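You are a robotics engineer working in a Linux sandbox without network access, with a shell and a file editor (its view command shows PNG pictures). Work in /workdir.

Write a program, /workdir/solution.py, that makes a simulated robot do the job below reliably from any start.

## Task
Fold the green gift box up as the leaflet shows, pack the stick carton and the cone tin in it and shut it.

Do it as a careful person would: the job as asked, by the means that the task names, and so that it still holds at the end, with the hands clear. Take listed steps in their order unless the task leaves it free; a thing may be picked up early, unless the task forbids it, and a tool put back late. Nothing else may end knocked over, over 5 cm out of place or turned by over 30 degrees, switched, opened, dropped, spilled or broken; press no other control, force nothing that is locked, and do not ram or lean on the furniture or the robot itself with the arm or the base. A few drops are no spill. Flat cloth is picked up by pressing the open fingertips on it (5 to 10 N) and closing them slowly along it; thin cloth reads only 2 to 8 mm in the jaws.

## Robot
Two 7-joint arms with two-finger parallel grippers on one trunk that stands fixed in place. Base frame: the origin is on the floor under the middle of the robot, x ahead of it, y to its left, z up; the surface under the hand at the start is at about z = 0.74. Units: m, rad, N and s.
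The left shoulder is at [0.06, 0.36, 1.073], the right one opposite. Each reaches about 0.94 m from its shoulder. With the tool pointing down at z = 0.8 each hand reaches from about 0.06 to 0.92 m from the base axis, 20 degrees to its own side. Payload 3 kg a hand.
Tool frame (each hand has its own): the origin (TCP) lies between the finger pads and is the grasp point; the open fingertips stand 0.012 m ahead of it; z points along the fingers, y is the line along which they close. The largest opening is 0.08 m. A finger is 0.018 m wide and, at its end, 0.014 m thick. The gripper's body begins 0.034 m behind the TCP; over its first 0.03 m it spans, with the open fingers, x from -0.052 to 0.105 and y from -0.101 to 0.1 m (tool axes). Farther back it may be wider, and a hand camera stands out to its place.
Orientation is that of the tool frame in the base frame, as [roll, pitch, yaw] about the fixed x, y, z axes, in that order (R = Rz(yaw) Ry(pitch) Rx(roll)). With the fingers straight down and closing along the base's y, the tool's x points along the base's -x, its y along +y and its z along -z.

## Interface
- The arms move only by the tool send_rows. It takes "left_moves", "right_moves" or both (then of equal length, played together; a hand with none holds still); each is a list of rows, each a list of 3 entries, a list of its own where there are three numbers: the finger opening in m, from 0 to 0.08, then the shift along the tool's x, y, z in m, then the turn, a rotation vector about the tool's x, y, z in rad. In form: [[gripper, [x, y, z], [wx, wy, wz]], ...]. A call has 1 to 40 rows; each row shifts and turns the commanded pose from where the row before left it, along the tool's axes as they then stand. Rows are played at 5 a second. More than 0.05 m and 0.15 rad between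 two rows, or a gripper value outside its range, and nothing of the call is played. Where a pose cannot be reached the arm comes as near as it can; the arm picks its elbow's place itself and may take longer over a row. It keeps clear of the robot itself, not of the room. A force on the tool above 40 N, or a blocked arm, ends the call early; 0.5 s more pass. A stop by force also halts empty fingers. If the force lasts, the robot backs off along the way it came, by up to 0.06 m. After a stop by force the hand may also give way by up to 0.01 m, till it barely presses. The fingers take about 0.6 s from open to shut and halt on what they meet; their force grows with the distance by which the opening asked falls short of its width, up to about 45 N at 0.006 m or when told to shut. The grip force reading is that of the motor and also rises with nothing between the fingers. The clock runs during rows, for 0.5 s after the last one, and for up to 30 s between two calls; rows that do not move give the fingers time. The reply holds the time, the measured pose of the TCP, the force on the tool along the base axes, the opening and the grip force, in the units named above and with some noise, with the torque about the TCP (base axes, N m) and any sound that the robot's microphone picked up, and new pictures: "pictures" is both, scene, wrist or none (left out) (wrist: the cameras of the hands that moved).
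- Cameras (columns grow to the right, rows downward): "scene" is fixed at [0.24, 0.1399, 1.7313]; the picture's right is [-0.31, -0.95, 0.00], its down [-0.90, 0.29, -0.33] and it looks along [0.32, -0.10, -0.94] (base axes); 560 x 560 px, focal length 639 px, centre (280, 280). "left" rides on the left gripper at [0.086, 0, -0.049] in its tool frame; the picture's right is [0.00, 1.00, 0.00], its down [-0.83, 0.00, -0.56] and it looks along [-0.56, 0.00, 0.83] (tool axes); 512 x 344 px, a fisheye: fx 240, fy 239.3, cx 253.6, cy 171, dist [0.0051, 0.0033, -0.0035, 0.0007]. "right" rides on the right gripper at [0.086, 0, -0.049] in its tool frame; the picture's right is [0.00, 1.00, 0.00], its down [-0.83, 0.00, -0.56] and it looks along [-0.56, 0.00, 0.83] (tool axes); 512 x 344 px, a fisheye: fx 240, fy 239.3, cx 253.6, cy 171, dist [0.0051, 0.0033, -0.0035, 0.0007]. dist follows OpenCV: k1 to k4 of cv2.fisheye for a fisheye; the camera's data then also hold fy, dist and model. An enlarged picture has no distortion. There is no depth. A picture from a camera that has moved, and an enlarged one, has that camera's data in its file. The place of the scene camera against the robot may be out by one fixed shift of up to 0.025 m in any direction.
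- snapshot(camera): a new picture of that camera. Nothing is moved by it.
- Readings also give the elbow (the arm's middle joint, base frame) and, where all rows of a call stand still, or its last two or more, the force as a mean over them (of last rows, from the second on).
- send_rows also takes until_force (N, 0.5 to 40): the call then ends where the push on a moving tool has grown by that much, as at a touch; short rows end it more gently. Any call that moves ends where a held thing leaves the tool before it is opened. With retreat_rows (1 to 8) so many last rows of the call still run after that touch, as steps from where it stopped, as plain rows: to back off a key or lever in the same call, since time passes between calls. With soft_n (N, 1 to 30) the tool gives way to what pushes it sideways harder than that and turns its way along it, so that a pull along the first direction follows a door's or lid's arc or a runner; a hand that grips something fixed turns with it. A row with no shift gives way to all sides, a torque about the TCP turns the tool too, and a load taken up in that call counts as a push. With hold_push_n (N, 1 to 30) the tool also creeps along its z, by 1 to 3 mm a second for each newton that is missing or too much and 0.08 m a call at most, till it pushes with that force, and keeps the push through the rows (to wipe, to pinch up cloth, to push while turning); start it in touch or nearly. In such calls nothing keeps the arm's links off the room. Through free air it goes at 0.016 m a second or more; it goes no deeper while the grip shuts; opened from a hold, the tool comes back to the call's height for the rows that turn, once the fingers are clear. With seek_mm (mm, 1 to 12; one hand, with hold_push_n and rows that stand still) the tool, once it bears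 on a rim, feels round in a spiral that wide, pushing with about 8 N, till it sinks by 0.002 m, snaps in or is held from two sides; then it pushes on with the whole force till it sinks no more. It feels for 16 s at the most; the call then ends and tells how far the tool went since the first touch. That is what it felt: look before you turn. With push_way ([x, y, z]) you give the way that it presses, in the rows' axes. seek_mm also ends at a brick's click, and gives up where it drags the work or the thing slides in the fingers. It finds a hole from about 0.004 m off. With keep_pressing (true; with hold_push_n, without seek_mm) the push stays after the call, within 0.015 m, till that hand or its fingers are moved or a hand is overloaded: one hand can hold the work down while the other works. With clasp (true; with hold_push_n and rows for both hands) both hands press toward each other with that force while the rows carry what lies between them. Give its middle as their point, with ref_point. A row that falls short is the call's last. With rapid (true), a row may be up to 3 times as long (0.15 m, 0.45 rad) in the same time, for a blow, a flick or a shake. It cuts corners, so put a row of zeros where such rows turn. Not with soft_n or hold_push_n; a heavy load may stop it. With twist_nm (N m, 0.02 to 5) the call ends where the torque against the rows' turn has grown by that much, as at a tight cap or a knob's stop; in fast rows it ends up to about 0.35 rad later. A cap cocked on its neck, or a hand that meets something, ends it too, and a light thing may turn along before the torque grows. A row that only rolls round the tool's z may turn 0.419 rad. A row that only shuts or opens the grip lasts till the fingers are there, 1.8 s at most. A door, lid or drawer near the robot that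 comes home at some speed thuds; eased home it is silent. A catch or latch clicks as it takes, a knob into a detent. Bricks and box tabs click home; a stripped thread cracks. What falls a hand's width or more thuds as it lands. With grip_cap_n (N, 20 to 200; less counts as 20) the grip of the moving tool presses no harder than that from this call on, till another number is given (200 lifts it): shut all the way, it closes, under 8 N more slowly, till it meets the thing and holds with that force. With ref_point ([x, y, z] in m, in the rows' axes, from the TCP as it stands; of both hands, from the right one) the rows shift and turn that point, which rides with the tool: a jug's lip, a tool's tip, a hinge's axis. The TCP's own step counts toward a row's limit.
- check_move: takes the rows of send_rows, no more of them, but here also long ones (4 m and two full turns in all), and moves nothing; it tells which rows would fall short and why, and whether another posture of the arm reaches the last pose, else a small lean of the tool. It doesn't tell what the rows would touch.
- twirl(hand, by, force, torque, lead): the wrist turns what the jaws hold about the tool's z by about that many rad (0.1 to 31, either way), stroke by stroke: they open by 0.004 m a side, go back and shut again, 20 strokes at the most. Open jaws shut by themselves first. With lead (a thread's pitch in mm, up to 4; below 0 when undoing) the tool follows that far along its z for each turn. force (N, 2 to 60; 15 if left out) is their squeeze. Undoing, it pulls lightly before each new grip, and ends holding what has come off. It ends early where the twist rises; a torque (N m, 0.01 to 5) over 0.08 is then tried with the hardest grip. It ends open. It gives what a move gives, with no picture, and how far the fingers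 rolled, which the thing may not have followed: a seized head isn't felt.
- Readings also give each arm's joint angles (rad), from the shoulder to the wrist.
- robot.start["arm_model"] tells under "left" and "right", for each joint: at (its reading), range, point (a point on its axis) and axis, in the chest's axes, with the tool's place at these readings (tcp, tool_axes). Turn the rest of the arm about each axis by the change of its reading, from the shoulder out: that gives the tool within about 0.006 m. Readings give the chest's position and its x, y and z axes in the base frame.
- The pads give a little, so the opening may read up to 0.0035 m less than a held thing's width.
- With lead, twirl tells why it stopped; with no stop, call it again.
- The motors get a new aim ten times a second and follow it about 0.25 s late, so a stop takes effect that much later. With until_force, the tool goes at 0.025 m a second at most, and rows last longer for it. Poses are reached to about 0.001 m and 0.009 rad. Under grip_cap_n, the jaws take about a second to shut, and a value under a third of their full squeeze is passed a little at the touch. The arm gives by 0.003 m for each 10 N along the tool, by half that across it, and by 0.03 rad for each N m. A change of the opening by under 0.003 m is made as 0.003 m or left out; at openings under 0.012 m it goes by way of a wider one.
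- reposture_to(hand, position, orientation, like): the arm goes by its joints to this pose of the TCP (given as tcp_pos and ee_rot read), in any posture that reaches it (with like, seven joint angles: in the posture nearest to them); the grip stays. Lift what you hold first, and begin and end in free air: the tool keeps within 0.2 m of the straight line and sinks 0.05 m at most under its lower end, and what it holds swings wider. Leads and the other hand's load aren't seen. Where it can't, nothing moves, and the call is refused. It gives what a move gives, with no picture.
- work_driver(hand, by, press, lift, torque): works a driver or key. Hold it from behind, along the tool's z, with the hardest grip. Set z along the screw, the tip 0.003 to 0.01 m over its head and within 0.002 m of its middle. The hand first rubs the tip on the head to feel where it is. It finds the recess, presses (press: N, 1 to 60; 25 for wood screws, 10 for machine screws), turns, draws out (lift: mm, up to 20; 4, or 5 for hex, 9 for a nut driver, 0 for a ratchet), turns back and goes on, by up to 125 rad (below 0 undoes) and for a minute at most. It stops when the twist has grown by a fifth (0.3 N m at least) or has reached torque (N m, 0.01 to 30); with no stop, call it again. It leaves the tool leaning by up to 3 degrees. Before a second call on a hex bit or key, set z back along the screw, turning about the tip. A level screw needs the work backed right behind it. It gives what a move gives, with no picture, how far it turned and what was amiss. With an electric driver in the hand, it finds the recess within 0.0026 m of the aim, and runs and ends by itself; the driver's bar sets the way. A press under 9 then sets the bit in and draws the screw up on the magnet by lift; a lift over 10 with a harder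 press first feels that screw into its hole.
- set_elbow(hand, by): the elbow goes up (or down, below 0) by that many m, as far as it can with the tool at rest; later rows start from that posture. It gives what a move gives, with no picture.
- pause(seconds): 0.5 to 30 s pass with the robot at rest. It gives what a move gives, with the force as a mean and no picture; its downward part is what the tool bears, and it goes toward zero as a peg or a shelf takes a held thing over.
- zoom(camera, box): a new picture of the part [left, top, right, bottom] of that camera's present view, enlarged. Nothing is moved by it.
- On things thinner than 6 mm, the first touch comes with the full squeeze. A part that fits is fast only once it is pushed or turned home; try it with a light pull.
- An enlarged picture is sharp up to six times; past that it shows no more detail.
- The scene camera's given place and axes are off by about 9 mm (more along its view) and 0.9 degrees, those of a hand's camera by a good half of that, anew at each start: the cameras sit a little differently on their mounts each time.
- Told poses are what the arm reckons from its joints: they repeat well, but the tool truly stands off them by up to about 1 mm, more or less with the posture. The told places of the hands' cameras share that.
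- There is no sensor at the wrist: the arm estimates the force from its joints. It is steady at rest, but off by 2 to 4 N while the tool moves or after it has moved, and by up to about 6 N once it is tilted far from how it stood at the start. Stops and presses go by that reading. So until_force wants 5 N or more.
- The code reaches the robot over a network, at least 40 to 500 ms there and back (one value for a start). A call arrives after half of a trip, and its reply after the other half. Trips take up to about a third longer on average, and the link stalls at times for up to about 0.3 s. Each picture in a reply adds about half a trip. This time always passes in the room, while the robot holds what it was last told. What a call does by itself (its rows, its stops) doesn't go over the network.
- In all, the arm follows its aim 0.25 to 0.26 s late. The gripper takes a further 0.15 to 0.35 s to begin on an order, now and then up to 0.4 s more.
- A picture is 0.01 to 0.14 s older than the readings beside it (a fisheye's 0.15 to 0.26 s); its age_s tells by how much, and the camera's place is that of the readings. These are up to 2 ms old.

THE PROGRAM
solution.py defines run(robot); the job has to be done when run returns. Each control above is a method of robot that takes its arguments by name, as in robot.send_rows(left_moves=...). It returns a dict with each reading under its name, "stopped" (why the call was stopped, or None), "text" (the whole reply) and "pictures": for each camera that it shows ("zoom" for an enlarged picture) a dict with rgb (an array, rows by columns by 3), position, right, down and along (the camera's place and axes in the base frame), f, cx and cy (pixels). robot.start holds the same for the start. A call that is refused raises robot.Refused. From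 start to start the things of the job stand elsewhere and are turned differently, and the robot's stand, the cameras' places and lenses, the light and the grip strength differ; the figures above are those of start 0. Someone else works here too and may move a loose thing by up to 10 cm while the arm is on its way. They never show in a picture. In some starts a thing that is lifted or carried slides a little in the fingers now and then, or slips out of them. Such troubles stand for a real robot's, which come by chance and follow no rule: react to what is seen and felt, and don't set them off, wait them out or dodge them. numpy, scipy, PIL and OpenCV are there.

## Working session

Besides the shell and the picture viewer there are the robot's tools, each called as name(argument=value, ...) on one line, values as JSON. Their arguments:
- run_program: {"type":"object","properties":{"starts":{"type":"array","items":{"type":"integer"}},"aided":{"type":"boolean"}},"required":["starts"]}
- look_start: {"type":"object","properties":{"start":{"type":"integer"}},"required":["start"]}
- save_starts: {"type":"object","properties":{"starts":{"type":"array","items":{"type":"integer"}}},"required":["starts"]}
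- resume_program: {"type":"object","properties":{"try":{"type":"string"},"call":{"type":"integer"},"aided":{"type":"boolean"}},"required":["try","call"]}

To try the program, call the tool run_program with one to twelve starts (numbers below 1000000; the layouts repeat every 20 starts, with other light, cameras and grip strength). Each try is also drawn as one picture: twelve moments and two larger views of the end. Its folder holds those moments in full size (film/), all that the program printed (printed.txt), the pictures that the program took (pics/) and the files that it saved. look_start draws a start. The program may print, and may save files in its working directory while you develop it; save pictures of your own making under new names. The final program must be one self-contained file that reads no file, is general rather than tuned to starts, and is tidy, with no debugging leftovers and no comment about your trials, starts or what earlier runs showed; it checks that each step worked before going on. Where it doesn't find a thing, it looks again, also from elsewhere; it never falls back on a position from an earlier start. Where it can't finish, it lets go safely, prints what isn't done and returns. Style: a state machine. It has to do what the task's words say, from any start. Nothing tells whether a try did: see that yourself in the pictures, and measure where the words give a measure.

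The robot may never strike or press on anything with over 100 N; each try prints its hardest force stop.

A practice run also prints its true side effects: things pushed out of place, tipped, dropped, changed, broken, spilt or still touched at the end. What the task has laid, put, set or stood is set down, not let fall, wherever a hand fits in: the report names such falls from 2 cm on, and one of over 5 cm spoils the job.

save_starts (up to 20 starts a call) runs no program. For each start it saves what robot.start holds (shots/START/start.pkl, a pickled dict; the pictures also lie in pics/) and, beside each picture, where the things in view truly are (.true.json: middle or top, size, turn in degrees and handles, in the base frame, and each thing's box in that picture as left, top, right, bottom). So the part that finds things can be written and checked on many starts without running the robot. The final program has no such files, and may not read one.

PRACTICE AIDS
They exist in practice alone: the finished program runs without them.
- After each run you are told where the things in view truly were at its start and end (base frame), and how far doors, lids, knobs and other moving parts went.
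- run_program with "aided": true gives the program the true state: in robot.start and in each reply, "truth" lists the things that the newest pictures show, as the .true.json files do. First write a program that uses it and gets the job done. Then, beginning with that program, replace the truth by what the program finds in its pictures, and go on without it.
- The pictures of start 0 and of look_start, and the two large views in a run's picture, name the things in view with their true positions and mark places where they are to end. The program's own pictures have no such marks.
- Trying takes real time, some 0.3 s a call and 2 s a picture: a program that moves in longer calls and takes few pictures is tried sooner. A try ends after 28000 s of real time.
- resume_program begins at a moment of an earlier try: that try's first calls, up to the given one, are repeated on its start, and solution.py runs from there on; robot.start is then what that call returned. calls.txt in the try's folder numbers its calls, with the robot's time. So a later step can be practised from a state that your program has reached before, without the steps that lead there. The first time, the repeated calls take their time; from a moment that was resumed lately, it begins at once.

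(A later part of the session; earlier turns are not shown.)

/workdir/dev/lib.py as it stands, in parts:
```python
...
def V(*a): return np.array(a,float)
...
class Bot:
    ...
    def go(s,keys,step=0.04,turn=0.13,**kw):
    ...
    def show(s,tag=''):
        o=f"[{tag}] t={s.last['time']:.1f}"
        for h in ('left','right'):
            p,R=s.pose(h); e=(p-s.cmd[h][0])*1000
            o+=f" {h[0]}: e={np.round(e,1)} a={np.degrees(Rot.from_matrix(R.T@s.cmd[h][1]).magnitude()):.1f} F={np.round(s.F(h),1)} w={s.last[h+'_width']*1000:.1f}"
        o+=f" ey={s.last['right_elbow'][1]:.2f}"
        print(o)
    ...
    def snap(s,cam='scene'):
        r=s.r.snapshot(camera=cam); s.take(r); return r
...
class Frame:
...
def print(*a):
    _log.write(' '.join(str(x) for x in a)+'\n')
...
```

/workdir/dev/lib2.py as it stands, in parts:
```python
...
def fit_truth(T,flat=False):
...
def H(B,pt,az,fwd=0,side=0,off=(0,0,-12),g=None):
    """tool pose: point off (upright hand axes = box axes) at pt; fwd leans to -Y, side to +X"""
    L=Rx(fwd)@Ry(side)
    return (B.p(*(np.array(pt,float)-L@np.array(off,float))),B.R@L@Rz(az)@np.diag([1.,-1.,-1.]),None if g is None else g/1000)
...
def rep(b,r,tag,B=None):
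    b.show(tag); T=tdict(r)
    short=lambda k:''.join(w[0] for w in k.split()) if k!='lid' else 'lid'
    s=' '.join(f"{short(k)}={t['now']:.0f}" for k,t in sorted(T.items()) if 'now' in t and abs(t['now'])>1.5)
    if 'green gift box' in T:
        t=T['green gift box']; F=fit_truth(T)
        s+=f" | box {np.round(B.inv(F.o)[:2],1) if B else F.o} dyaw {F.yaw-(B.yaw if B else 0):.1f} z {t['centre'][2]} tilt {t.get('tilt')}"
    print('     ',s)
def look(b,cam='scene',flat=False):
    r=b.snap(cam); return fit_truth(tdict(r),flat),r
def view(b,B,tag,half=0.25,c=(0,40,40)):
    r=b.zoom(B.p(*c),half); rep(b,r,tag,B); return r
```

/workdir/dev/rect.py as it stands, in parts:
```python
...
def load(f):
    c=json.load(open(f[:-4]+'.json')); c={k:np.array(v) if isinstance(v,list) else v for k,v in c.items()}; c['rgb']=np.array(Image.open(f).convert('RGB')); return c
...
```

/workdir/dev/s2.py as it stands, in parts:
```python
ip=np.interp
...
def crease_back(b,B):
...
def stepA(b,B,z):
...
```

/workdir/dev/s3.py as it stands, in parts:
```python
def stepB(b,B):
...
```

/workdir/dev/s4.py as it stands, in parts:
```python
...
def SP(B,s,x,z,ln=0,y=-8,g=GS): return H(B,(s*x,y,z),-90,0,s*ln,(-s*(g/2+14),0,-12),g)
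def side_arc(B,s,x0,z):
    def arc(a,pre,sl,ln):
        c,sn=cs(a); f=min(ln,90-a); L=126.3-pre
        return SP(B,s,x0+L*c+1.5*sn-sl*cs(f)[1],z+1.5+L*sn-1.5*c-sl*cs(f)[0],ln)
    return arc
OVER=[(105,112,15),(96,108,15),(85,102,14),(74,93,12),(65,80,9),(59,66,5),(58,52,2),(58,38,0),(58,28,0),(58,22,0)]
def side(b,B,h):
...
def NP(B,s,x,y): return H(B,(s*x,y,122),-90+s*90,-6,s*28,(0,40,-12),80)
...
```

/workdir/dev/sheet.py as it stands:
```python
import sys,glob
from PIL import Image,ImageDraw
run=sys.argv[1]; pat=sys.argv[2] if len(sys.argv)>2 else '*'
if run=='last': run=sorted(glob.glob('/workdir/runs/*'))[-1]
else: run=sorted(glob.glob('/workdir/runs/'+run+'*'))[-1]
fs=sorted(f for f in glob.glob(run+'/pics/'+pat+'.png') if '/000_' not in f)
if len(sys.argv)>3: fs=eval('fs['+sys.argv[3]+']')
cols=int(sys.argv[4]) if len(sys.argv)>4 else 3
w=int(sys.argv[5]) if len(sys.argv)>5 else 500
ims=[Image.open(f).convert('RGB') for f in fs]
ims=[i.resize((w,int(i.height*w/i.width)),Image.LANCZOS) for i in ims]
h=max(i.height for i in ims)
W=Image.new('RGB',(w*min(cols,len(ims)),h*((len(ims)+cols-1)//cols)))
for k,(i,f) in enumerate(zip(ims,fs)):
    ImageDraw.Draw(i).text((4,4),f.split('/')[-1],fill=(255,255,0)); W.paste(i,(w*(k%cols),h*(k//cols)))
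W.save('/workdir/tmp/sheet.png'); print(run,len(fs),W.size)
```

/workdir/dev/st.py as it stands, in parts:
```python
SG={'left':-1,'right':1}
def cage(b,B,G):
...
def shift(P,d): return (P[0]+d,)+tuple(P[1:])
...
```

```bash
cd /workdir/dev; cat st.py s2.py s3.py s4.py
```

```text
SG={'left':-1,'right':1}
def cage(b,B,G):
    def K(F,x,y,z): return {h:H(F,(s*x,y,z),-90,0,0,(-s*14,0,-12),0) for h,s in SG.items()}
    b.go([K(B,165,133,90),K(B,165,133,8),{**K(B,165,133,-1.5),'n':4},{'left':(None,),'n':1}]); b.show('table')
    z={h:inb(b,B,h)[2] for h in SG}; print(z); z=np.mean(list(z.values()))+0.9
    b.go([{**K(B,165,133,z),'n':1},{**K(B,127,123.5,z),'step':0.008}]); b.show('caged')
    n=int(np.ceil(max(np.linalg.norm(B.p(s*127,123,0)-G.p(s*127,123,0)) for s in (-1,1))/0.01))
    ks=[]
    for i in range(1,n+1):
        t=i/n; F=Frame(B.o+(G.o-B.o)*t,B.yaw+(G.yaw-B.yaw)*t); ks.append(K(F,127,123.5,z))
    b.go(ks); b.show('moved')
    b.go([{**K(G,140,127,z+1),'n':2},K(G,160,127,120)])
def chk(b,tag,keys):
    r=b.check(keys); print('CHECK',tag,r['text'][:230].replace('\n',' | '))
def shift(P,d): return (P[0]+d,)+tuple(P[1:])
def pin(b,B,h,pt,az,fwd=0,side=0,g=60,depth=12,high=100,z0=3,bias=(0,0)):
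    """bias: force in N that the hand puts on the work, box axes"""
    x,y=pt; z=z0+9*abs(np.sin(np.radians(fwd))); P=lambda z:H(B,(x,y,z),az,fwd,side,g=g)
    w=V(0.06,-0.36*SG[h],0)-P(z)[0]; w[2]=0; w=V(0.00050,0.00028,0)*w/np.linalg.norm(w)
    C=V(0.00042,0.00030,0); f=B.R@V(*bias,0)
    b.go(([{h:P(high)}] if high else [])+[{h:P(z+10)},{h:P(z+2.5),'n':2},{h:P(z),'n':2},{h:shift(P(z-2.5),2.5*w),'n':2},{h:shift(P(z-depth),depth*w+C*f),'n':3},{h:(None,),'n':2}]); b.show('pin')
    b.pinned=(h,P(z+3))
def unpin(b,up=None):
    h,P=b.pinned; b.go([{h:P,'n':3}]+([{h:shift(P,V(0,0,up/1000))}] if up else []))
def lift(b,B,h,hinge,u,L,az,half,lean,end,r_end,g=0,push=4.4,high=60,lean0=0,thick=18):
    u=V(*u,0); o=V(*hinge,0); off=-half*u+V(0,0,-12)
    P=lambda r,z,ln=lean0: H(B,o+r*u+V(0,0,z),az,-u[1]*ln,u[0]*ln,off,g)
    zz=thick*np.sin(np.radians(lean0))
    b.go([{h:P(L+7,high)},{h:P(L+5,10)},{h:P(L+4,zz+2.5),'n':2},{h:P(L+4,zz-1.5),'n':4},{h:(None,)}])
    z=zz-1.5+(b.pose(h)[0]-b.cmd[h][0])[2]*1000-0.3
    r=L-3; b.go([{h:P(L+3,z+0.5)},{h:P(r,z),'n':5},{h:(None,)}])
    for i in range(3):
        e=(b.pose(h)[0]-b.cmd[h][0])@(B.R@u)*1000
        print('   edge z %.1f r %.1f e %.1f F'%(z,r,e),b.F(h))
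        if e>1.6: break
        r-=2; b.go([{h:P(r,z),'n':2},{h:(None,)}])
    o=o+(r+e-L)*u; r0=L-push; ks=[{h:P(r0,z)}]
    for a in [1,2.5,4.5,7,10,14,18,23,29,35]+list(range(42,end,7))+[end,end]:
        c,s=cs(a); rr=np.interp(a,[25,65],[r0,r_end]); t=np.interp(a,[40,70],[0,1.5])
        ks.append({h:P(rr*c+t*s,np.interp(a,[0,40],[z,1.5])+rr*s-t*c,np.interp(a,[8,55],[lean0,lean]))})
    return ks,P
def front(b,B):
    b.go({'right':H(B,(130,-130,130),-90,g=0),'left':H(B,(-20,25,130),-90,-20,g=70)})
    pin(b,B,'left',(0,25),-90,fwd=-20,g=70,high=0,bias=(0,-2.2))
    ks,P=lift(b,B,'right',(35,-56.5),(0,-1),60.2,-90,9,28,113,45)
    r=b.go(ks[:9],pictures='wrist'); rep(b,r,'23',B)
    r=b.go(ks[9:],pictures='wrist'); rep(b,r,'113',B)
    b.go([{'right':P(20,50,28),'step':0.01},{'right':P(45,100,20)}]); view(b,B,'front')
    unpin(b,90)
def back(b,B):
    b.go([{'left':H(B,(-15,-12,110),-90,12)},{'right':H(B,(230,-60,150),-90)},{'right':H(B,(200,200,130),-90)}])
    pin(b,B,'left',(-15,-12),-90,fwd=12,g=70,high=0,bias=(0,2.2))
    h='right'
    ks,P=lift(b,B,h,(20,227.5),(0,1),54.1,-90,9,8,95,40,high=90)
    r=b.go(ks[:9],pictures='wrist'); rep(b,r,'23',B)
    r=b.go(ks[9:],pictures='wrist'); rep(b,r,'95',B)
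    b.go([{h:P(22,45,8),'step':0.01},{h:P(22,90,0)}])
    def G(y,z,g=None,fwd=0): return H(B,(25,y,z+38),0,fwd,10,(0,0,0),g)
    b.go([{h:G(227.5,70,60)},{h:G(227.5,2.5)},{h:(None,None,0.0),'n':6}]); view(b,B,'tuck pinched')
    def D(al,be): return G(56.5+61.2*cs(al)[0]+109.8*cs(be)[0],1.5+61.2*cs(al)[1]+109.8*cs(be)[1])
    b.go([{h:D(a,c)} for a,c in ((2,2),(5,4),(9,6),(14,8),(20,9),(27,9),(35,9),(45,8),(45,8))]); view(b,B,'45')
    b.go([{h:D(a,c)} for a,c in ((55,7),(65,6),(75,5),(85,4),(95,2),(104,1),(113,0),(113,0))]); view(b,B,'113')
    b.go([{h:D(a,0)} for a in (106,98,91,91)]+[{h:(None,None,0.06),'n':4},{h:shift(D(91,0),V(0,0,0.06))}]); view(b,B,'rest')
ip=np.interp
def err(b,B,h): return B.R.T@(b.pose(h)[0]-b.cmd[h][0])*1000
def table(b,B,P,z=-1.5):
    b.go([P(10),{**P(2.5),'n':2},{**P(z),'n':4},P(z)])
    return {h:z+err(b,B,h)[2] for h in P(0) if h in SG}
def edge_arc(P,y0,z,u,L):
    def arc(a,pre,sl=0,ln=0):
        c,s=cs(a); f=min(ln,90-a)
        return P(y0+u*((L-pre)*c+1.5*s-sl*cs(f)[1]),z+1.5+(L-pre)*s-1.5*c-sl*cs(f)[0],ln)
    return arc
def FP(B): return lambda y,z,ln=0: H(B,(0,y,z),-90,ln,0,(0,9,-12),26)
def engage(b,B,z,y=-116.7):
    h='left'; P=FP(B)
    b.go([{h:P(y-4,z+0.4)},{h:P(y+3,z),'n':6},{h:(None,)}]); e=err(b,B,h); print('edge z %.1f e'%z,e,b.F(h))
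    return y+3+e[1]+116.7
def crease_back(b,B):
    h='left'; P=FP(B)
    b.go([{'right':H(B,(120,70,140),0,g=70),h:P(-135,120)},{'right':H(B,(0,70,70),90,-25,g=70),h:P(-123,30)}])
    pin(b,B,'right',(0,70),90,fwd=-25,g=70,high=0,depth=11,bias=(0,-4))
    z=table(b,B,lambda z:{h:P(-121.5,z)})[h]-0.1
    dy=engage(b,B,z)
    def arc(a,pre):
        f=ip(a,[0,22,30,45],[0,9,10,10]); E=V(56.5+dy,z+1.5)+113*V(-cs(a)[0],cs(a)[1])+(60.2-pre)*V(-cs(a+f)[0],cs(a+f)[1])-1.5*V(cs(a+f)[1],cs(a+f)[0])
        return P(*E,ip(a,[12,45],[0,20]))
    for S in ([0,0.3,0.8,1.5,2.5,4,6,8,10,12.5,15,17.5,20,22.5,25,28,31,34,37],[40,44,48,52]):
        b.go([{h:arc(a,ip(a,[0,8,35,50],[3,4.3,4.3,4.3]))} for a in S+S[-1:]]); view(b,B,f'base {S[-1]}',c=(0,0,50))
    b.go([{h:arc(44,2)},{h:arc(36,0)},{h:arc(28,-6)},{h:P(-135,90,10)}]); view(b,B,'let go',c=(0,0,50))
    unpin(b,50); view(b,B,'unpinned',c=(0,40,50))
    return z
def stepA(b,B,z):
    h='left'; L=60.2; P=FP(B)
    b.go([{'right':H(B,(0,14,60),90,-26,g=70)}])
    pin(b,B,'right',(0,14),90,fwd=-26,g=70,high=0,depth=11,bias=(0,-4))
    B,r=look(b); rep(b,r,'pinned',B); P=FP(B)
    b.go([{h:P(-123,10)},{h:P(-122,z+2),'n':2}])
    arc=edge_arc(P,-56.5+engage(b,B,z),z,-1,L)
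    b.go([{h:arc(a,ip(a,[0,15],[3.5,5]),0,ip(a,[7,39],[0,12]))} for a in (0,1,2.5,4.5,7,10,13,16,20,24,28,32,36,39,39)]); view(b,B,'first')
    b.go([{h:arc(30,3,0,9)},{h:arc(18,0,0,4)},{h:arc(12,-4,0,4)},{h:P(-135,25,15)}])
    unpin(b,12); stepA2(b,B,z,arc)
def stepA2(b,B,z,arc):
    h='left'; P=FP(B)
    pin(b,B,'right',(0,32),90,fwd=-26,g=70,high=0,depth=8,bias=(0,-1.5))
    def arc2(a): return arc(a,ip(a,[11,20,45,70],[1.5,3,3,0]),ip(a,[35,70],[8,12]),ip(a,[12,50,90],[0,24,32]))
    b.go([{h:P(-122,z+4,2)},{h:arc(11,-3,8)},{h:arc(11,0,8)},{h:arc2(11),'n':2}]+[{h:arc2(a)} for a in [13,16,20,25,30,36,43,51,60,70,81,92,103,113,122,129,134,137,140,143,143]]); rep(b,b.snap(h),'143',B)
    b.go([{h:arc2(a)} for a in (146,149,151,151)]); rep(b,b.snap(h),'151',B)
    b.r.pause(seconds=25); rep(b,b.snap(h),'held',B)
    b.go([{h:arc2(a)} for a in (140,125,110,95,80,70)]+[{h:P(-95,55,22)},{h:P(-100,130,10)}])
    unpin(b,110); view(b,B,'A rest')
def stepB(b,B):
    h='right'; X=-15
    P=lambda y,z,ln=0,g=70: H(B,(X,y,z),90,-ln,0,(0,-9,-12),g)
    b.go([{h:P(200,170),'left':H(B,(-185,-20,130),-180,0,-12,g=72)},{h:P(282,110)},{h:P(282,42)}])
    pin(b,B,'left',(-187,0),-180,side=-12,g=72,high=45,depth=10,z0=4.9,bias=(0,1.5))
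    def K(a,r,ln,pre=0):
        l=ip(a,[16,40,90,100],[0,7,8,0]); E=V(56.5,1.5)+min(r,61.2)*V(*cs(a))+max(r-61.2,0)*V(*cs(a+l))+1.5*V(cs(a+l)[1],-cs(a+l)[0])
        return E
    def edge(a):
        ln=ip(a,[20,70],[0,45]); E=K(a,225-ip(a,[16,50,70],[2,2,0]),ln); f=min(ln,90-a-8)
        return P(*(E-20*V(cs(f)[1],cs(f)[0])),ln)
    b.go([{h:edge(a)} for a in [16,18,21,25,30,36,42,48,54,60,66,72]])
    for S in ([(76,190,45),(80,165,45),(84,135,45),(88,105,45),(93,75,45),(100,52,43),(110,48,40)],[(120,48,38),(128,48,37),(134,48,36),(139,48,36),(142,48,36),(145,48,36)],[(148,48,36),(151,48,36),(154,48,36),(157,48,36)]):
        b.go([{h:P(*K(*k),k[2])} for k in S+S[-1:]]); rep(b,b.snap(h),f'B {S[-1]}',B)
    b.r.pause(seconds=25)
    b.go([{h:P(*K(140,48,0),36)},{h:P(*K(120,48,0),38)},{h:P(*K(100,48,0),43)},{h:P(110,50,45)},{h:P(170,60,30)}])
    unpin(b,90); view(b,B,'unpinned',c=(0,60,80))
EAR={1:(80,[[20,-14,30,32,43],[5,-8,30,30,40],[-35,-6,38,32,38],[-45,-8,43,27,35]]),-1:(0,[[-75,14,22,31,36],[-75,14,22,31,36],[-77,7,22,29,37],[-78,2,23,29,35]])}
def ear_pose(B,s,u,e,w=80):
    g,K=EAR[u]; az,fwd,side,zt,rho=[ip(e,[-28,0,65,132],k) for k in np.array(K).T]
    R=Rx(fwd)@Ry(s*side)@Rz(-90+s*(az+90))@np.diag([1.,-1.,-1.])
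    n=V(0,-u*cs(w)[1],cs(w)[0]); X=V(s,0,0); c,sn=cs(e)
    D=X*c+n*sn; N=X*sn-n*c
    sup=9*abs(N@R[:,0])+(7 if g else 14)*abs(N@R[:,1])
    t=V(s*105,u*(56.5+zt*cs(w)[0]),0)+rho*D+(1.5+sup)*N; t[2]=zt
    return (B.p(*(t-12*R[:,2]+(s*(g/2+7)*R[:,1] if g else 0))),B.R@R,g/1000)
def out(P,d): return (P[0]-P[1][:,2]*d/1000,)+tuple(P[1:])
def ear(b,B,h,u,w=84):
    s=SG[h]; E=lambda e: ear_pose(B,s,u,e,w)
    b.go([{h:out(E(-25),110)},{h:out(E(-20),30)},{h:E(-18)},{h:E(-5)}])
    b.go([{h:E(e)} for e in (3,10,18,28,40,40)]); rep(b,b.snap(h),f'ear {u} 40',B)
    b.go([{h:E(e)} for e in (53,67,82,96,110,121,129,134,134,134)]); rep(b,b.snap(h),f'ear {u} 134',B)
    b.r.pause(seconds=2)
    b.go([{h:E(e)} for e in (115,95,75,55,40)]+[{h:out(E(40),100)}])
def ears_side(b,B,h):
    s=SG[h]; o='left' if s>0 else 'right'
    pin(b,B,o,(-s*65,10),-90 if s>0 else -97,g=70,high=0,depth=8)
    ear(b,B,h,1)
    unpin(b,5); rep(b,b.snap(h),'back ear',B)
    pin(b,B,o,(-s*65,-41) if s>0 else (0,-41),-90,g=70,high=0,depth=8)
    ear(b,B,h,-1)
    unpin(b,100); view(b,B,'ears')
def hold_pose(B,h,z,g=None,x=60,w=88):
    s=SG[h]; return H(B,(s*x,-56.5-(z-1.5)*cs(w)[0],z),-90+s*90,90-w,s*20,g=g)
def hold(b,B,h,w=88,press=4):
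    P=lambda z,g=None: hold_pose(B,h,z,g,w=w)
    b.go([{h:P(100,40)},{h:P(29)},{h:P(29,0),'n':1},{h:(None,),'n':4},{h:P(29-press),'n':3},{h:(None,)}]); b.show('hold')
    b.held=(h,P(29),P(110))
def unhold(b):
    h,P,Q=b.held; b.go([{h:P,'n':2},{h:(None,None,0.04)},{h:(None,),'n':3},{h:Q}])
GS=64
def SP(B,s,x,z,ln=0,y=-8,g=GS): return H(B,(s*x,y,z),-90,0,s*ln,(-s*(g/2+14),0,-12),g)
def side_arc(B,s,x0,z):
    def arc(a,pre,sl,ln):
        c,sn=cs(a); f=min(ln,90-a); L=126.3-pre
        return SP(B,s,x0+L*c+1.5*sn-sl*cs(f)[1],z+1.5+L*sn-1.5*c-sl*cs(f)[0],ln)
    return arc
OVER=[(105,112,15),(96,108,15),(85,102,14),(74,93,12),(65,80,9),(59,66,5),(58,52,2),(58,38,0),(58,28,0),(58,22,0)]
def side(b,B,h):
    s=SG[h]; P=lambda x,z,ln=0: SP(B,s,x,z,ln); o='left' if s>0 else 'right'; Q=(*b.cmd[o],0.0)
    up=lambda d: shift(Q,V(0,0,d/1000))
    b.go([{h:P(250,90)},{h:P(243,15),o:up(21)},{h:P(241,2),'n':3},{h:P(236,2)},{h:P(231.5,2),'n':4},{h:(None,)}]); rep(b,b.snap(h),'edge',B)
    b.go([{h:P(230,2),o:up(4),'n':4},{o:up(-1),'n':2},{o:(None,)}]); rep(b,b.snap(h),'down',B)
    arc=side_arc(B,s,108.2,0)
    def A(a): return arc(a,ip(a,[5,35,70],[4.5,5,1]),ip(a,[35,70],[9,12]),ip(a,[5,28,50,90],[0,32,32,15]))
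    for S in ([5,6,7.5,9,11,13],[16,19,22,26,30,34,38],[43,49,56],[63,70,77,84,89]):
        b.go([{h:A(a)} for a in S+S[-1:]]); rep(b,b.snap(h),f'side {S[-1]}',B)
        if tdict(b.snap()).get('right outer wall',{'now':90})['now']<S[-1]-25: raise Abort()
    for S in (OVER[:3],OVER[3:6],OVER[6:]):
        b.go([{h:P(*k),'step':0.01} for k in S+S[-1:]]); rep(b,b.snap(h),f'over {S[-1]}',B)
    b.go([{h:(None,None,0.035)},{h:(None,),'n':3}]); rep(b,b.snap(h),'35',B)
    b.go([{h:(None,None,0.0)},{h:(None,),'n':5}]); rep(b,b.snap(h),'shut',B)
    b.go([{h:(None,None,0.05)},{h:(None,),'n':3},{h:shift(b.cmd[h],V(0,0,0.07))}]); rep(b,b.snap(h),'open',B)
def NP(B,s,x,y): return H(B,(s*x,y,122),-90+s*90,-6,s*28,(0,40,-12),80)
def nudge(b,B,h):
    s=SG[h]
    b.go([{h:NP(B,s,205,112)},{h:NP(B,s,138,112)},{h:NP(B,s,138,57),'step':0.012},{h:(None,)}]); rep(b,b.snap(h),'nudge',B)
    b.go([{h:NP(B,s,138,85),'n':2},{h:NP(B,s,215,70)}]); rep(b,b.snap(h),'nudged',B)
```

```bash
cd /workdir/dev; cat e18.py e19.py e20.py e21.py; cat mk.sh res.sh; cat model.py
```

```text
def run(robot):
    b=Bot(robot); B,r=look(b); b.strict=True
    try:
        stepA(b,B,0.1)
        B,r=look(b)
        stepB(b,B)
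    except Abort: view(b,B,'abort')
def run(robot):
    b=Bot(robot); B,r=look(b); b.strict=True; b.g['right']=0.07
    try:
        z=0.1; stepA2(b,B,z,edge_arc(FP(B),-56.5-0.9,z,-1,60.2))
        B,r=look(b)
        stepB(b,B)
        B,r=look(b)
        b.go([{'right':H(B,(210,190,130),45,-10,10,g=80),'left':H(B,(-120,0,150),-135,0,g=70)},{'right':H(B,(260,110,130),0,-6,25,g=80),'left':H(B,(-65,5,120),-90,0,g=70)}])
        ears_side(b,B,'right')
    except Abort: view(b,B,'abort')
def run(robot):
    b=Bot(robot); B,r=look(b); b.strict=True; b.g['left']=0.0
    p,R=b.cmd['left']; b.cmd['left']=(p-V(0.2,0.4,3.3)/1000,R); d=V(0.095,0,0)
    b.go([{'left':(p,R)},{'left':(p+d,R),'right':shift(b.cmd['right'],d+V(0,-0.03,0.02)),'step':0.015}])
    b.last=robot.set_elbow(hand='left',by=0.3); print(b.notes(b.last),b.last['left_elbow'],b.last['left_joint angles']); b.show()
    b.go({'left':(p+d-V(0,0,0.0035),R),'n':2}); B,r=look(b); p=p+d
    b.held=('left',(p,R),(p+V(0,0,0.08),R))
    try:
        side(b,B,'right')
        unhold(b); b.go([{'left':H(B,(-220,-80,150),-135,0,-10),'right':H(B,(260,-40,150),-90)}]); view(b,B,'end',half=0.17)
    except Abort: view(b,B,'abort')
def J(b,t,h='right'): print(t,np.round(b.last[h+'_tcp_pos'],3),np.round(b.last[h+'_elbow'],3),np.round(b.last[h+'_joint angles'],2))
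def run(robot):
    b=Bot(robot); J(b,'start'); J(b,'L','left')
    b.last=robot.set_elbow(hand='right',by=0.2); J(b,'up'); print(b.notes(b.last)); b.show()
#!/bin/bash
cd /workdir/dev; cat lib.py lib2.py "$@" > ../solution.py; python3 -m py_compile ../solution.py
#!/bin/bash
cd /workdir; d=$(ls -d runs/* | sort | tail -1); cat $d/log.txt; python3 dev/sheet.py last "${1:-*zoom*}" "${2:-:}" ${3:-3} ${4:-420}
def _mir(P,sx,sy): return [(sx*x,sy*y) for x,y in P]
_EAR=[(105,59.5),(153.5,59.5),(157,63),(157,99.5),(132,113.3),(105,115)]
_WING=[(97,120),(110.8,122.4),(123,129.7),(133,140),(141.3,151.7),(149.8,165.5),(149,201.5),(97,220)]
_TUCK=[(92.4,227.5),(92.4,257.6),(90.6,266.8),(85.4,274.6),(77.6,279.8),(68.4,281.6)]
PANELS={'base':(None,None,None,[(-108.2,-56.5),(108.2,-56.5),(108.2,56.5),(-108.2,56.5)]),
 'fw':('base',(0,-56.5),(0,-1),[(-105,-56.5),(-105,-116.7),(-10.5,-116.7),(-7.4,-109.3),(0,-106.2),(7.4,-109.3),(10.5,-116.7),(105,-116.7),(105,-56.5)]),
 'bw':('base',(0,56.5),(0,1),[(-105,56.5),(105,56.5),(105,117.7),(-105,117.7)]),
 'lid':('bw',(0,117.7),(0,1),[(-97,117.7),(97,117.7),(97,227.5),(-97,227.5)]),
 'tf':('lid',(0,227.5),(0,1),_TUCK+_mir(_TUCK,-1,1)[::-1])}
for _n,_s in (('l',-1),('r',1)):
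    PANELS[_n+'fe']=('fw',(_s*105,0),(_s,0),_mir(_EAR,_s,-1))
    PANELS[_n+'be']=('bw',(_s*105,0),(_s,0),_mir(_EAR,_s,1))
    PANELS[_n+'lw']=('lid',(_s*97,0),(_s,0),_mir(_WING,_s,1))
    PANELS[_n+'ow']=('base',(_s*108.2,0),(_s,0),_mir([(108.2,-57.8),(169.4,-57.8),(169.4,57.8),(108.2,57.8)],_s,1))
    PANELS[_n+'wt']=(_n+'ow',(_s*169.4,0),(_s,0),_mir([(169.4,-55),(176.1,-55),(176.1,55),(169.4,55)],_s,1))
    PANELS[_n+'iw']=(_n+'wt',(_s*176.1,0),(_s,0),_mir([(176.1,-53.8),(234.5,-50.7),(234.5,-38),(237.5,-38),(237.5,-20),(234.5,-20),(234.5,20),(237.5,20),(237.5,38),(234.5,38),(234.5,50.7),(176.1,53.8)],_s,1))
def placed(ang):
    T={'base':(np.eye(3),np.zeros(3))}
    for k,(par,o,d,_) in PANELS.items():
        if par is None: continue
        Q=Rot.from_rotvec(np.radians(ang.get(k,0))*V(d[1],-d[0],0)).as_matrix(); o=V(*o,1.5); R,t=T[par]
        T[k]=(R@Q,R@(o-Q@o)+t)
    return T
```

```bash
cd /workdir/dev; python3 - <<'E'
import json
for s in (3,):
    for t in json.load(open(f'../shots/{s}/pics/000_scene.true.json')) if True else []:
        if isinstance(t,dict) and 'now' not in t: print(t)
E
ls ../shots/3/pics; cat e15.py e16.py; cat clr.py; ls ../runs | tail -3
```

```text
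000_left.json
000_left.png
000_left.true.json
000_right.json
000_right.png
000_right.true.json
000_scene.json
000_scene.png
000_scene.true.json
def squeeze(b,B,spec,push,angs,tag):
    def P(h,r,z,ln=0):
        hinge,u,L,az,g,top=spec[h]; u=V(*u,0)
        return H(B,V(*hinge,0)+r*u+V(0,0,z),az,-u[1]*ln,u[0]*ln,-9*u+V(0,0,-12),g)
    K=lambda dr,z,**k:{**{h:P(h,spec[h][2]+dr,z[h] if isinstance(z,dict) else z) for h in spec},**k}
    b.go([K(12,60),K(8,10),K(8,2.5,n=2),K(8,-1.5,n=4),K(8,-1.5)])
    z={h:-1.5+(b.pose(h)[0]-b.cmd[h][0])[2]*1000+0.2 for h in spec}
    b.go([K(3,z,n=2),K(-push,z,n=int(push+3)),K(-push,z)]); b.show('squeezed')
    def A(h,a):
        a=min(a,spec[h][5]); c,s=cs(a); r=spec[h][2]-np.interp(a,[0,15,60],[push,push-0.8,3]); t=1.5-z[h]
        return P(h,r*c+t*s,1.5+r*s-t*c)
    for S in angs:
        b.go([{h:A(h,a) for h in spec} for a in S+S[-1:]]); view(b,B,tag+f' {S[-1]}',half=0.3)
    b.go([{h:shift(A(h,999),V(0,0,0.008)) for h in spec},{h:shift(A(h,999),V(0,0,0.06)) for h in spec}])
def run(robot):
    b=Bot(robot); B,r=look(b,flat=True)
    b.go({'right':H(B,(150,-130,130),-90,g=60),'left':H(B,(-150,290,130),-90,g=60)})
    squeeze(b,B,{'right':((0,-56.5),(0,-1),60.2,-90,60,114),'left':((0,227.5),(0,1),54.1,-90,60,100)},4,[[1,2.5,4.5,7,10,14,18,22,26],[30,35,40],[45,50,55,60],[66,72,78,84],[90,96,102,108,114]],'Y')
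    view(b,B,'end',half=0.3)
def run(robot):
    b=Bot(robot); B,r=look(b,flat=True); h='right'; b.strict=True
    b.go({'right':H(B,(25,-135,80),-90,20,g=0),'left':H(B,(10,25,130),-90,-20,g=70)})
    pin(b,B,'left',(10,25),-90,fwd=-20,g=70,high=0,bias=(0,-4))
    def P(y,z,ln=22): return H(B,(25,y,z),-90,ln,0,(0,9,-12),0)
    def M(tag,keys):
        r=b.go(keys+[{h:(None,),'n':2}],pictures='wrist'); T=tdict(r); e=(b.pose(h)[0]-b.cmd[h][0])*1000
        print(tag,'fw',T['front wall']['now'],'tilt',T.get('green gift box',{}).get('tilt'),'e',np.round(e,1),'F',b.F(h),'tip',np.round(B.inv(b.pose(h)[0]+b.pose(h)[1]@V(-0.009,0,0.012)),1),'pinF',b.F('left'))
    try:
        M('free',[{h:P(-117,9)}])
        for y,z in ((-109,11),(-104,16),(-98,21),(-91,25),(-82,28),(-72,29),(-63,27),(-57,25),(-50,24),(-45,24),(-48,24),(-51,24),(-55,24),(-60,24),(-66,24)):
            M(f'{y} {z}',[{h:P(y,z),'n':3}])
        robot.pause(seconds=10); M('later',[])
    except Abort: view(b,B,'abort')
import numpy as np, os, sys
os.chdir('/workdir/tmp')
for f in ('lib.py','lib2.py','model.py','st.py','s2.py'): exec(open('/workdir/dev/'+f).read())
import builtins; print=builtins.print
def _samples(P,step=3.):
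    P=np.array(P,float); out=[]
    for a,c in zip(P,np.roll(P,-1,0)):
        n=max(1,int(np.linalg.norm(c-a)/step)); out+=[a+(c-a)*i/n for i in range(n)]
    lo,hi=P.min(0),P.max(0); C=P.astype(np.float32)
    out+=[V(x,y) for x in np.arange(lo[0],hi[0],5) for y in np.arange(lo[1],hi[1],5) if cv2.pointPolygonTest(C,(float(x),float(y)),False)>0]
    return np.c_[np.array(out),np.full(len(out),1.5)]
SAMP={k:_samples(v[3]) for k,v in PANELS.items()}
def cloud(ang): return {k:SAMP[k]@R.T+t for k,(R,t) in placed(ang).items()}
def boxes(w):
    h=w/2; o={'body':(-19.5,19.5,-101,101,-110,-34),'nub':(-52,-28,-16,16,-85,-43),'cam':(76,106,-14,14,-80,-46),'grip':(-24,24,-88,88,-158,-110)}
    for s,n in ((1,'+'),(-1,'-')):
        a=sorted((s*h,s*(h+14))); o['tip'+n]=(-9,9,a[0],a[1],-6,12)
        a=sorted((s*(h+8),s*(h+19))); o['mid'+n]=(-10,10,a[0],a[1],-20,-6)
        a=sorted((s*(h+5),s*(h+24))); o['up'+n]=(-10.5,10.5,a[0],a[1],-34,-20)
    return o
def caps(P,h,B):
    p,R=B.inv(P[0]),B.R.T@P[1]; sh=R.T@(B.inv(V(0.06,-0.36*SG[h],1.073))-p); d=V(sh[0],sh[1],0); d/=np.linalg.norm(d)
    j=V(0,0,-207)+88*d
    return {'stalk':(V(22,0,-92),V(80,0,-68),7),'wrist':(V(0,0,-150),V(0,0,-250),47),'j6':(j,j+V(0,0,-5),62)}
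def sdf(P,h,B,pts):
    p,R=B.inv(P[0]),B.R.T@P[1]; q=(pts-p)@R; o={}
    for k,b in boxes((P[2] or 0)*1000).items():
        b=np.array(b).reshape(3,2); d=np.abs(q-b.mean(1))-(b[:,1]-b[:,0])/2
        o[k]=(np.linalg.norm(np.maximum(d,0),axis=1)+np.minimum(d.max(1),0)).min()
    for k,(a,c,r) in caps(P,h,B).items():
        t=np.clip((q-a)@(c-a)/((c-a)@(c-a)),0,1); o[k]=(np.linalg.norm(q-a-t[:,None]*(c-a),axis=1)-r).min()
    return o
_sph=np.random.default_rng(0).normal(size=(150,3)); _sph/=np.linalg.norm(_sph,axis=1)[:,None]
_hp={}
def handpts(P,h,B):
    p,R=B.inv(P[0]),B.R.T@P[1]; w=round((P[2] or 0)*1000)
    if w not in _hp:
        o={}
        for k,b in boxes(w).items():
            g=[np.linspace(b[2*i],b[2*i+1],max(2,int((b[2*i+1]-b[2*i])/7)+1)) for i in range(3)]
            G=np.stack(np.meshgrid(*g),-1).reshape(-1,3); m=np.zeros(len(G),bool)
            for i in range(3): m|=(G[:,i]==b[2*i])|(G[:,i]==b[2*i+1])
            o[k]=G[m]
        _hp[w]=o
    o=dict(_hp[w])
    for k,(a,c,r) in caps(P,h,B).items(): o[k]=np.concatenate([a+(c-a)*t+r*_sph for t in (0,.5,1)])
    return {k:v@R.T+p for k,v in o.items()}
def clear(B,ang,hands,lim=10,skip=(),extra=None):
    C=cloud(ang); out=[]
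    if extra: C.update(extra)
    for h,P in hands.items():
        for k,pts in C.items():
            for part,d in sdf(P,h,B,pts).items():
                d-=1.5
                if d<lim and not any((k==a or a=='*') and part.startswith(c) for a,c in skip): out.append((d,f'{h[0]}.{part}/{k}'))
        for part,pts in handpts(P,h,B).items():
            if pts[:,2].min()<lim and part[:3] not in('tip',): out.append((pts[:,2].min(),f'{h[0]}.{part}/table'))
    if len(hands)==2:
        for k,pts in handpts(hands['left'],'left',B).items():
            for part,d in sdf(hands['right'],'right',B,pts).items():
                if d<lim+(25 if k in('wrist','j6') and part in('wrist','j6') else 0): out.append((d,f'l.{k}/r.{part}'))
    return sorted(out)
def pc(tag,*a,n=6,**k): print(tag,' '.join(f'{s}={d:.0f}' for d,s in clear(*a,**k)[:n]))
def draw(B,ang,hands,S=1.1,size=460):
    ims=[]
    for A in (np.array([[1,0,0],[0,-1,0]]),np.array([[1,0,0],[0,0,-1]]),np.array([[0,1,0],[0,0,-1]])):
        im=np.full((size*3//4,size,3),255,np.uint8); c=V(size/2,size*0.4 if A[1,1] else size*0.72)
        for h,P in hands.items():
            for k,pts in handpts(P,h,B).items():
                cv2.polylines(im,[cv2.convexHull((pts@A.T*S+c).astype(np.int32))],True,(200,0,0) if h=='left' else (0,0,220),1)
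        for k,(R,t) in placed(ang).items():
            q=np.c_[np.array(PANELS[k][3]),np.full(len(PANELS[k][3]),1.5)]@R.T+t
            cv2.polylines(im,[(q@A.T*S+c).astype(np.int32)],True,(0,130,0),1,cv2.LINE_AA)
        ims.append(im)
    return np.hstack(ims)
B0=Frame((0.385,0.0),-90)
043_start10
044_start3
045_start3
```

```bash
cd /workdir/dev; python3 - <<'E'
import json
j=json.load(open('../shots/3/pics/000_scene.true.json'))
print(type(j), j.keys() if isinstance(j,dict) else len(j))
L=j if isinstance(j,list) else j[list(j.keys())[0]]
for k in (j if isinstance(j,dict) else []): print(k,str(j[k])[:200])
for s in range(20):
    j=json.load(open(f'../shots/{s}/pics/000_scene.true.json'))
    L=j if isinstance(j,list) else j.get('things') or j.get('truth')
    print(s,[(t['name'][:14],[round(x,3) for x in t['centre'][:2]],t.get('yaw')) for t in L if 'now' not in t and 'centre' in t])
E
grep -l "cage(" e*.py; cat e13.py e14.py e17.py
```

```text
<class 'dict'> dict_keys(['time_s', 'things'])
time_s 0.0
things [{'name': 'green gift box', 'centre': [0.414, 0.024, 0.741], 'size': [0.216, 0.113, 0.003], 'yaw': -93.0, 'tilt': 0, 'foot_top_z': [0.74, 0.743], 'box': [249, 243, 379, 347]}, {'name': 'stick carton',
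0 [('green gift box', [0.414, -0.053], -83.0), ('stick carton', [0.612, 0.272], -105.0), ('cone tin', [0.666, -0.22], -170.0)]
1 [('green gift box', [0.554, -0.129], 35.0), ('stick carton', [0.483, 0.324], 51.0), ('cone tin', [0.446, -0.395], 155.0)]
2 [('green gift box', [0.5, 0.033], 140.0), ('stick carton', [0.448, 0.418], -41.0), ('cone tin', [0.503, -0.359], 111.0), ('leaflet', [0.832, 0.093], -90.0)]
3 [('green gift box', [0.414, 0.024], -93.0), ('stick carton', [0.451, 0.382], -108.0), ('cone tin', [0.603, -0.231], 101.0), ('leaflet', [0.818, -0.014], -94.0)]
4 [('green gift box', [0.448, -0.044], -95.0), ('stick carton', [0.468, 0.299], -74.0), ('cone tin', [0.533, -0.411], -62.0)]
5 [('green gift box', [0.585, 0.051], -142.0), ('stick carton', [0.651, 0.311], 130.0), ('cone tin', [0.581, -0.338], -66.0)]
6 [('green gift box', [0.43, 0.113], -69.0), ('stick carton', [0.503, 0.465], 117.0), ('cone tin', [0.462, -0.271], -82.0), ('leaflet', [0.83, 0.076], -90.0)]
7 [('green gift box', [0.546, -0.105], -77.0), ('stick carton', [0.551, 0.315], 63.0), ('cone tin', [0.494, -0.349], 19.0)]
8 [('green gift box', [0.482, 0.05], -115.0), ('stick carton', [0.523, 0.372], 153.0), ('cone tin', [0.552, -0.26], 114.0)]
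9 [('green gift box', [0.423, -0.116], -109.0), ('stick carton', [0.471, 0.23], 50.0), ('cone tin', [0.399, -0.418], 125.0)]
10 [('green gift box', [0.526, -0.097], -135.0), ('stick carton', [0.601, 0.264], -117.0), ('cone tin', [0.615, -0.505], -34.0)]
11 [('green gift box', [0.476, 0.071], -64.0), ('stick carton', [0.465, 0.429], 138.0), ('cone tin', [0.542, -0.269], -58.0)]
12 [('green gift box', [0.53, 0.049], -117.0), ('stick carton', [0.635, 0.422], 115.0), ('cone tin', [0.503, -0.269], 147.0)]
13 [('green gift box', [0.492, -0.102], 146.0), ('stick carton', [0.449, 0.282], -154.0), ('cone tin', [0.638, -0.348], -173.0)]
14 [('green gift box', [0.441, -0.044], -78.0), ('stick carton', [0.5, 0.287], 75.0), ('cone tin', [0.465, -0.462], -121.0)]
15 [('green gift box', [0.448, 0.072], -85.0), ('stick carton', [0.54, 0.356], -57.0), ('cone tin', [0.543, -0.303], 52.0)]
16 [('green gift box', [0.51, -0.069], 120.0), ('stick carton', [0.38, 0.267], 148.0), ('cone tin', [0.474, -0.43], 76.0), ('leaflet', [0.812, -0.119], -89.0)]
17 [('green gift box', [0.418, 0.087], -81.0), ('stick carton', [0.469, 0.408], 10.0), ('cone tin', [0.505, -0.207], -129.0)]
18 [('green gift box', [0.416, -0.195], -105.0), ('stick carton', [0.537, 0.167], 62.0), ('cone tin', [0.482, -0.538], -1.0)]
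19 [('green gift box', [0.4, -0.112], -92.0), ('stick carton', [0.492, 0.246], 118.0), ('cone tin', [0.5, -0.445], -162.0)]
e10.py
def run(robot):
    b=Bot(robot); B,r=look(b,flat=True); X=25
    b.go({'right':H(B,(130,-130,130),-90,g=0),'left':H(B,(0,25,130),-90,-20,g=70)})
    st={'B':B,'z':None}
    def trial(name,az,fwd,off,g,push,dz,angs):
        B=st['B']; P=lambda y,z: H(B,(X,y,z),az,fwd,0,off,g)
        if b.F('left')[2]<15: pin(b,B,'left',(10,25),-90,fwd=-20,g=70,high=0,depth=12,bias=(0,-2.2))
        if st.get('az')!=az: b.go([{'right':(b.cmd['right'][0]+V(0,0,0.02),)},{'right':P(-126,25)}]); st['az']=az
        b.go([{'right':P(-120,8)},{'right':P(-119,2.5),'n':2},{'right':P(-119,-1.5),'n':4},{'right':(None,),'n':1}])
        p,R=b.pose('right'); z0=-1.5+(p-b.cmd['right'][0])[2]*1000; z=z0+dz
        b.go([{'right':P(-118.5,z),'n':1},{'right':P(-116.7+push,z),'n':6},{'right':(None,),'n':1}]); 
        e=(b.pose('right')[0]-b.cmd['right'][0])*1000; F=b.F('right')
        r0=60.2-push
        r=b.go([{'right':P(-56.5-r0*cs(a)[0],z+r0*cs(a)[1])} for a in angs]+[{'right':(None,),'n':1}],pictures='wrist'); T=tdict(r)
        e2=(b.pose('right')[0]-b.cmd['right'][0])*1000
        N=fit_truth(T); print(name,push,dz,'z0 %.1f e'%z0,np.round(e,1),'F',F,'-> fw',T.get('front wall',{}).get('now'),'bw',T.get('back wall',{}).get('now'),'e',np.round(e2,1),'F',b.F('right'),'moved',np.round(B.inv(N.o)[:2],1),'pin',b.F('left'))
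        b.go([{'right':P(-126,14),'n':2}])
        if np.linalg.norm(B.inv(N.o)[:2])>1.2: r=b.snap('right'); st['B']=fit_truth(tdict(r))
    S=[1,2,4,6,9,12]; Q=[4,12]; T=[1,2,3]
    for push,dz,A,n in ((3.5,-0.7,T,'3deg'),(3.5,-0.7,S,'slow'),(3.5,-0.7,Q,'fast'),(2.5,-0.7,S,'slow'),(2.5,-0.7,Q,'fast'),(1.5,-0.7,Q,'fast'),(4.5,-0.7,S,'slow'),(4.5,1,S,'slow'),(3.5,1,S,'slow')):
        trial(n,-90,0,(0,9,-12),0,push,dz,A)
    trial('lean4',-90,4,(0,9,-12+1.26),0,2.5,-0.5,S)
    trial('corner',-60,0,(0,14.8,-12),0,2.5,-0.7,S)
def run(robot):
    b=Bot(robot); B,r=look(b,flat=True); b.strict=True
    try:
        front(b,B); B,r=look(b,flat=True); back(b,B)
    except Abort: view(b,B,'abort')
def run(robot):
    b=Bot(robot); B,r=look(b,flat=True); b.strict=True
    try:
        z=crease_back(b,B)
        stepA(b,B,z)
        B,r=look(b)
        stepB(b,B)
    except Abort: view(b,B,'abort')
```

```bash
cd /workdir/dev; python3 - <<'E'
s=open('s4.py').read()
i=s.index('def side(b,B,h):'); j=s.index('def NP(')
new='''def side(b,B,h):
    s=SG[h]; P=lambda x,z,ln=0: SP(B,s,x,z,ln); o='left' if s>0 else 'right'; Q=(*b.cmd[o],0.0)
    up=lambda d: shift(Q,V(0,0,d/1000))
    b.go([{h:P(250,90)},{h:P(243,15),o:up(21)},{h:P(241,2),'n':3},{h:P(236,2)},{h:P(231.5,2),'n':4},{h:(None,)}]); rep(b,b.snap(h),'edge',B)
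    b.go([{h:P(230,2),o:up(4),'n':4},{o:up(-1),'n':2},{o:(None,)}]); b.show('down')
    arc=side_arc(B,s,108.2,0)
    def A(a): return arc(a,ip(a,[5,35,70],[4.5,5,1]),ip(a,[35,70],[9,12]),ip(a,[5,20,50,90],[0,20,20,15]))
    for S in ([5,6,7.5,9,11,13,16,19,22,26,30,34,38],[43,49,56,63,70,77,84,89]):
        b.go([{h:A(a)} for a in S+S[-1:]]); rep(b,b.snap(h),f'side {S[-1]}',B)
    for S in (OVER[:6],OVER[6:]):
        b.go([{h:P(*k),'step':0.01} for k in S+S[-1:]]); rep(b,b.snap(h),f'over {S[-1]}',B)
def squeeze(b,B,h):
    s=SG[h]
    G=lambda z,g: H(B,(s*105,-8,z),-90,g=g)
    b.go([{h:G(22,35)},{h:(None,),'n':3}]); rep(b,b.snap(h),'35',B)
    b.go([{h:G(22,14)},{h:(None,),'n':3}]); rep(b,b.snap(h),'14',B)
    b.go([{h:G(15,14),'n':4},{h:(None,)}]); rep(b,b.snap(h),'palm',B)
    b.go([{h:G(15,0)},{h:(None,),'n':4}]); rep(b,b.snap(h),'shut',B)
    b.go([{h:G(15,50)},{h:(None,),'n':3},{h:G(90,50)}]); rep(b,b.snap(h),'open',B)
'''
open('s4.py','w').write(s[:i]+new+s[j:])
E
cat > s5.py <<'E'
W=Frame((0,0),0)
def wrap(a): return (a+180)%360-180
def WP(xy,z,az,g): return H(W,(xy[0]*1000,xy[1]*1000,z),az,g=g)
def carry(b,h,src,az0,dst,az1,g=70):
    b.go([{h:WP(src,110,az0,g)},{h:WP(src,20,az0,g)},{h:WP(src,2.5,az0,g),'n':3}])
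    b.go([{h:(None,None,0.0)},{h:(None,),'n':5}],grip_cap_n=20); b.show('gripped')
    b.go([{h:WP(src,70,az0,0)},{h:WP(dst,70,az1,0)},{h:WP(dst,12,az1,0)},{h:WP(dst,2.5,az1,0),'n':3},{h:(None,)},{h:WP(dst,2.5,az1,g)},{h:(None,),'n':3}])
    b.go({h:WP(dst,130,az1,g)},grip_cap_n=200)
E
cat > e22.py <<'E'
def run(robot):
    b=Bot(robot); B=fit_truth(b.T,True); b.strict=True
    try:
        t=b.T['stick carton']; az=180+wrap(2*(t['yaw']-180))/2
        carry(b,'left',t['centre'],az,(0.70,0.42),180)
        cage(b,B,Frame((0.385,0.06),-90))
        b.go({'left':H(B,(-260,-50,160),-90,g=26),'right':H(B,(260,-50,160),-90,g=70)})
        B,r=look(b,flat=True); print(B.o,B.yaw)
        z=crease_back(b,B)
        stepA(b,B,z)
        B,r=look(b)
        stepB(b,B)
    except Abort: view(b,B,'abort')
E
./mk.sh st.py s2.py s3.py s4.py s5.py e22.py
```

```text
(no output)
```

run_program(starts=[3], aided=true)

```text
start 3: the program ran to its end; ended at 8 s after 3 calls; force stops 1, the hardest at 40 N; side effects: gift sticks is still touched; picture: runs/046_start3/film.png
truly, at the start (base frame, m): green gift box middle [0.414, 0.024, 0.741], turned -93.0 degrees; stick carton middle [0.451, 0.382, 0.749], turned -108.0 degrees; green gift box inside top [0.418, 0.023, 0.743], turned -93.0 degrees; cone tin middle [0.603, -0.231, 0.749], turned 101.0 degrees; green gift box right lid wing middle [0.581, -0.104, 0.741], turned to 0.0 degrees (shut 90.0, open 0.0); green gift box right back ear middle [0.493, -0.11, 0.741], turned to 0.0 degrees (shut 90.0, open 0.0); green gift box right outer wall middle [0.407, -0.115, 0.741], turned to 0.0 degrees (shut 90.0, open 0.0); green gift box right wall top middle [0.405, -0.149, 0.741], turned to 0.0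 degrees (shut 90.0, open 0.0); green gift box lid middle [0.586, 0.015, 0.741], turned to -0.0 degrees (shut 90.0, open 0.0); green gift box back wall middle [0.501, 0.019, 0.741], turned to -0.0 degrees (shut 90.0, open 0.0); green gift box right inner wall middle [0.404, -0.182, 0.741], turned to 0.0 degrees (shut 90.0, open 0.0); green gift box tuck flap middle [0.668, 0.011, 0.741], turned to -0.0 degrees (shut 90.0, open 0.0); green gift box left lid wing middle [0.593, 0.134, 0.741], turned to 0.0 degrees (shut 90.0, open 0.0); green gift box left back ear middle [0.506, 0.149, 0.741], turned to 0.0 degrees (shut 90.0, open 0.0); leaflet middle [0.818, -0.014, 0.873], turned -94.0 degrees; green gift box left inner wall middle [0.424, 0.23, 0.741], turned to 0.0 degrees (shut 90.0, open 0.0)
truly, at the end (base frame, m): green gift box middle [0.414, 0.024, 0.741], turned -93.0 degrees; stick carton middle [0.468, 0.371, 0.749], turned -108.0 degrees; green gift box inside top [0.418, 0.023, 0.743], turned -93.0 degrees; cone tin middle [0.603, -0.231, 0.749], turned 101.0 degrees; green gift box left inner wall middle [0.424, 0.23, 0.741], turned to 0.0 degrees (shut 90.0, open 0.0); green gift box left wall top middle [0.422, 0.196, 0.741], turned to 0.0 degrees (shut 90.0, open 0.0); green gift box left outer wall middle [0.421, 0.163, 0.741], turned to -0.0 degrees (shut 90.0, open 0.0); green gift box left back ear middle [0.506, 0.149, 0.741], turned to 0.0 degrees (shut 90.0, open 0.0); green gift box left front ear middle [0.335, 0.158, 0.741], turned to -0.0 degrees (shut 90.0, open 0.0); green gift box left lid wing middle [0.593, 0.134, 0.741], turned to 0.0 degrees (shut 90.0, open 0.0); green gift box right lid wing middle [0.581, -0.104, 0.741],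 turned to 0.0 degrees (shut 90.0, open 0.0); green gift box right back ear middle [0.493, -0.11, 0.741], turned to 0.0 degrees (shut 90.0, open 0.0); green gift box right outer wall middle [0.407, -0.115, 0.741], turned to 0.0 degrees (shut 90.0, open 0.0); green gift box right wall top middle [0.405, -0.149, 0.741], turned to 0.0 degrees (shut 90.0, open 0.0); green gift box lid middle [0.586, 0.015, 0.741], turned to -0.0 degrees (shut 90.0, open 0.0); green gift box back wall middle [0.501, 0.019, 0.741], turned to -0.0 degrees (shut 90.0, open 0.0)
truly, parts that move: green gift box right lid wing turns from 90 (shut) to 0 (open) degrees: 0 at the start, 0 to 0 on the way, 0 at the end; green gift box right back ear turns from 90 (shut) to 0 (open) degrees: 0 at the start, 0 to 0 on the way, 0 at the end; green gift box right outer wall turns from 90 (shut) to 0 (open) degrees: 0 at the start, 0 to 0 on the way, 0 at the end; green gift box right wall top turns from 90 (shut) to 0 (open) degrees: 0 at the start, 0 to 0 on the way, 0 at the end; green gift box lid turns from 90 (shut) to 0 (open) degrees: -0 at the start, -0 to -0 on the way, -0 at the end; green gift box back wall turns from 90 (shut) to 0 (open) degrees: -0 at the start, -0 to -0 on the way, -0 at the end; green gift box right inner wall turns from 90 (shut) to 0 (open) degrees: 0 at the start, 0 to 0 on the way, 0 at the end; green gift box tuck flap turns from 90 (shut) to 0 (open) degrees: -0 at the start, -0 to -0 on the way, -0 at the end
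```

```bash
cd /workdir/dev; ./res.sh '*zoom' : 4 350; tail -1 ../runs/$(ls ../runs|tail -1)/calls.txt
```

```text
NOTE stopped in row 1 (left hand): the force on the tool passed its limit at 40 N (the readings are from after the stop); the commanded pose is now the measured one
[ABORT] t=7.6 l: e=[0. 0. 0.] a=0.0 F=[ 0.6 -1.1  2.9] w=0.8 r: e=[0. 0. 0.] a=0.0 F=[-0.3  0.5  0.3] w=80.0 ey=-0.32
[abort] t=7.6 l: e=[0. 0. 0.] a=0.0 F=[ 0.6 -1.1  2.9] w=0.8 r: e=[0. 0. 0.] a=0.0 F=[-0.3  0.5  0.3] w=80.0 ey=-0.32
       | box [ 0.  -0.1] dyaw 0.2 z 0.741 tilt 0
/workdir/runs/046_start3 1 (350, 350)
3 8.0 s zoom
```

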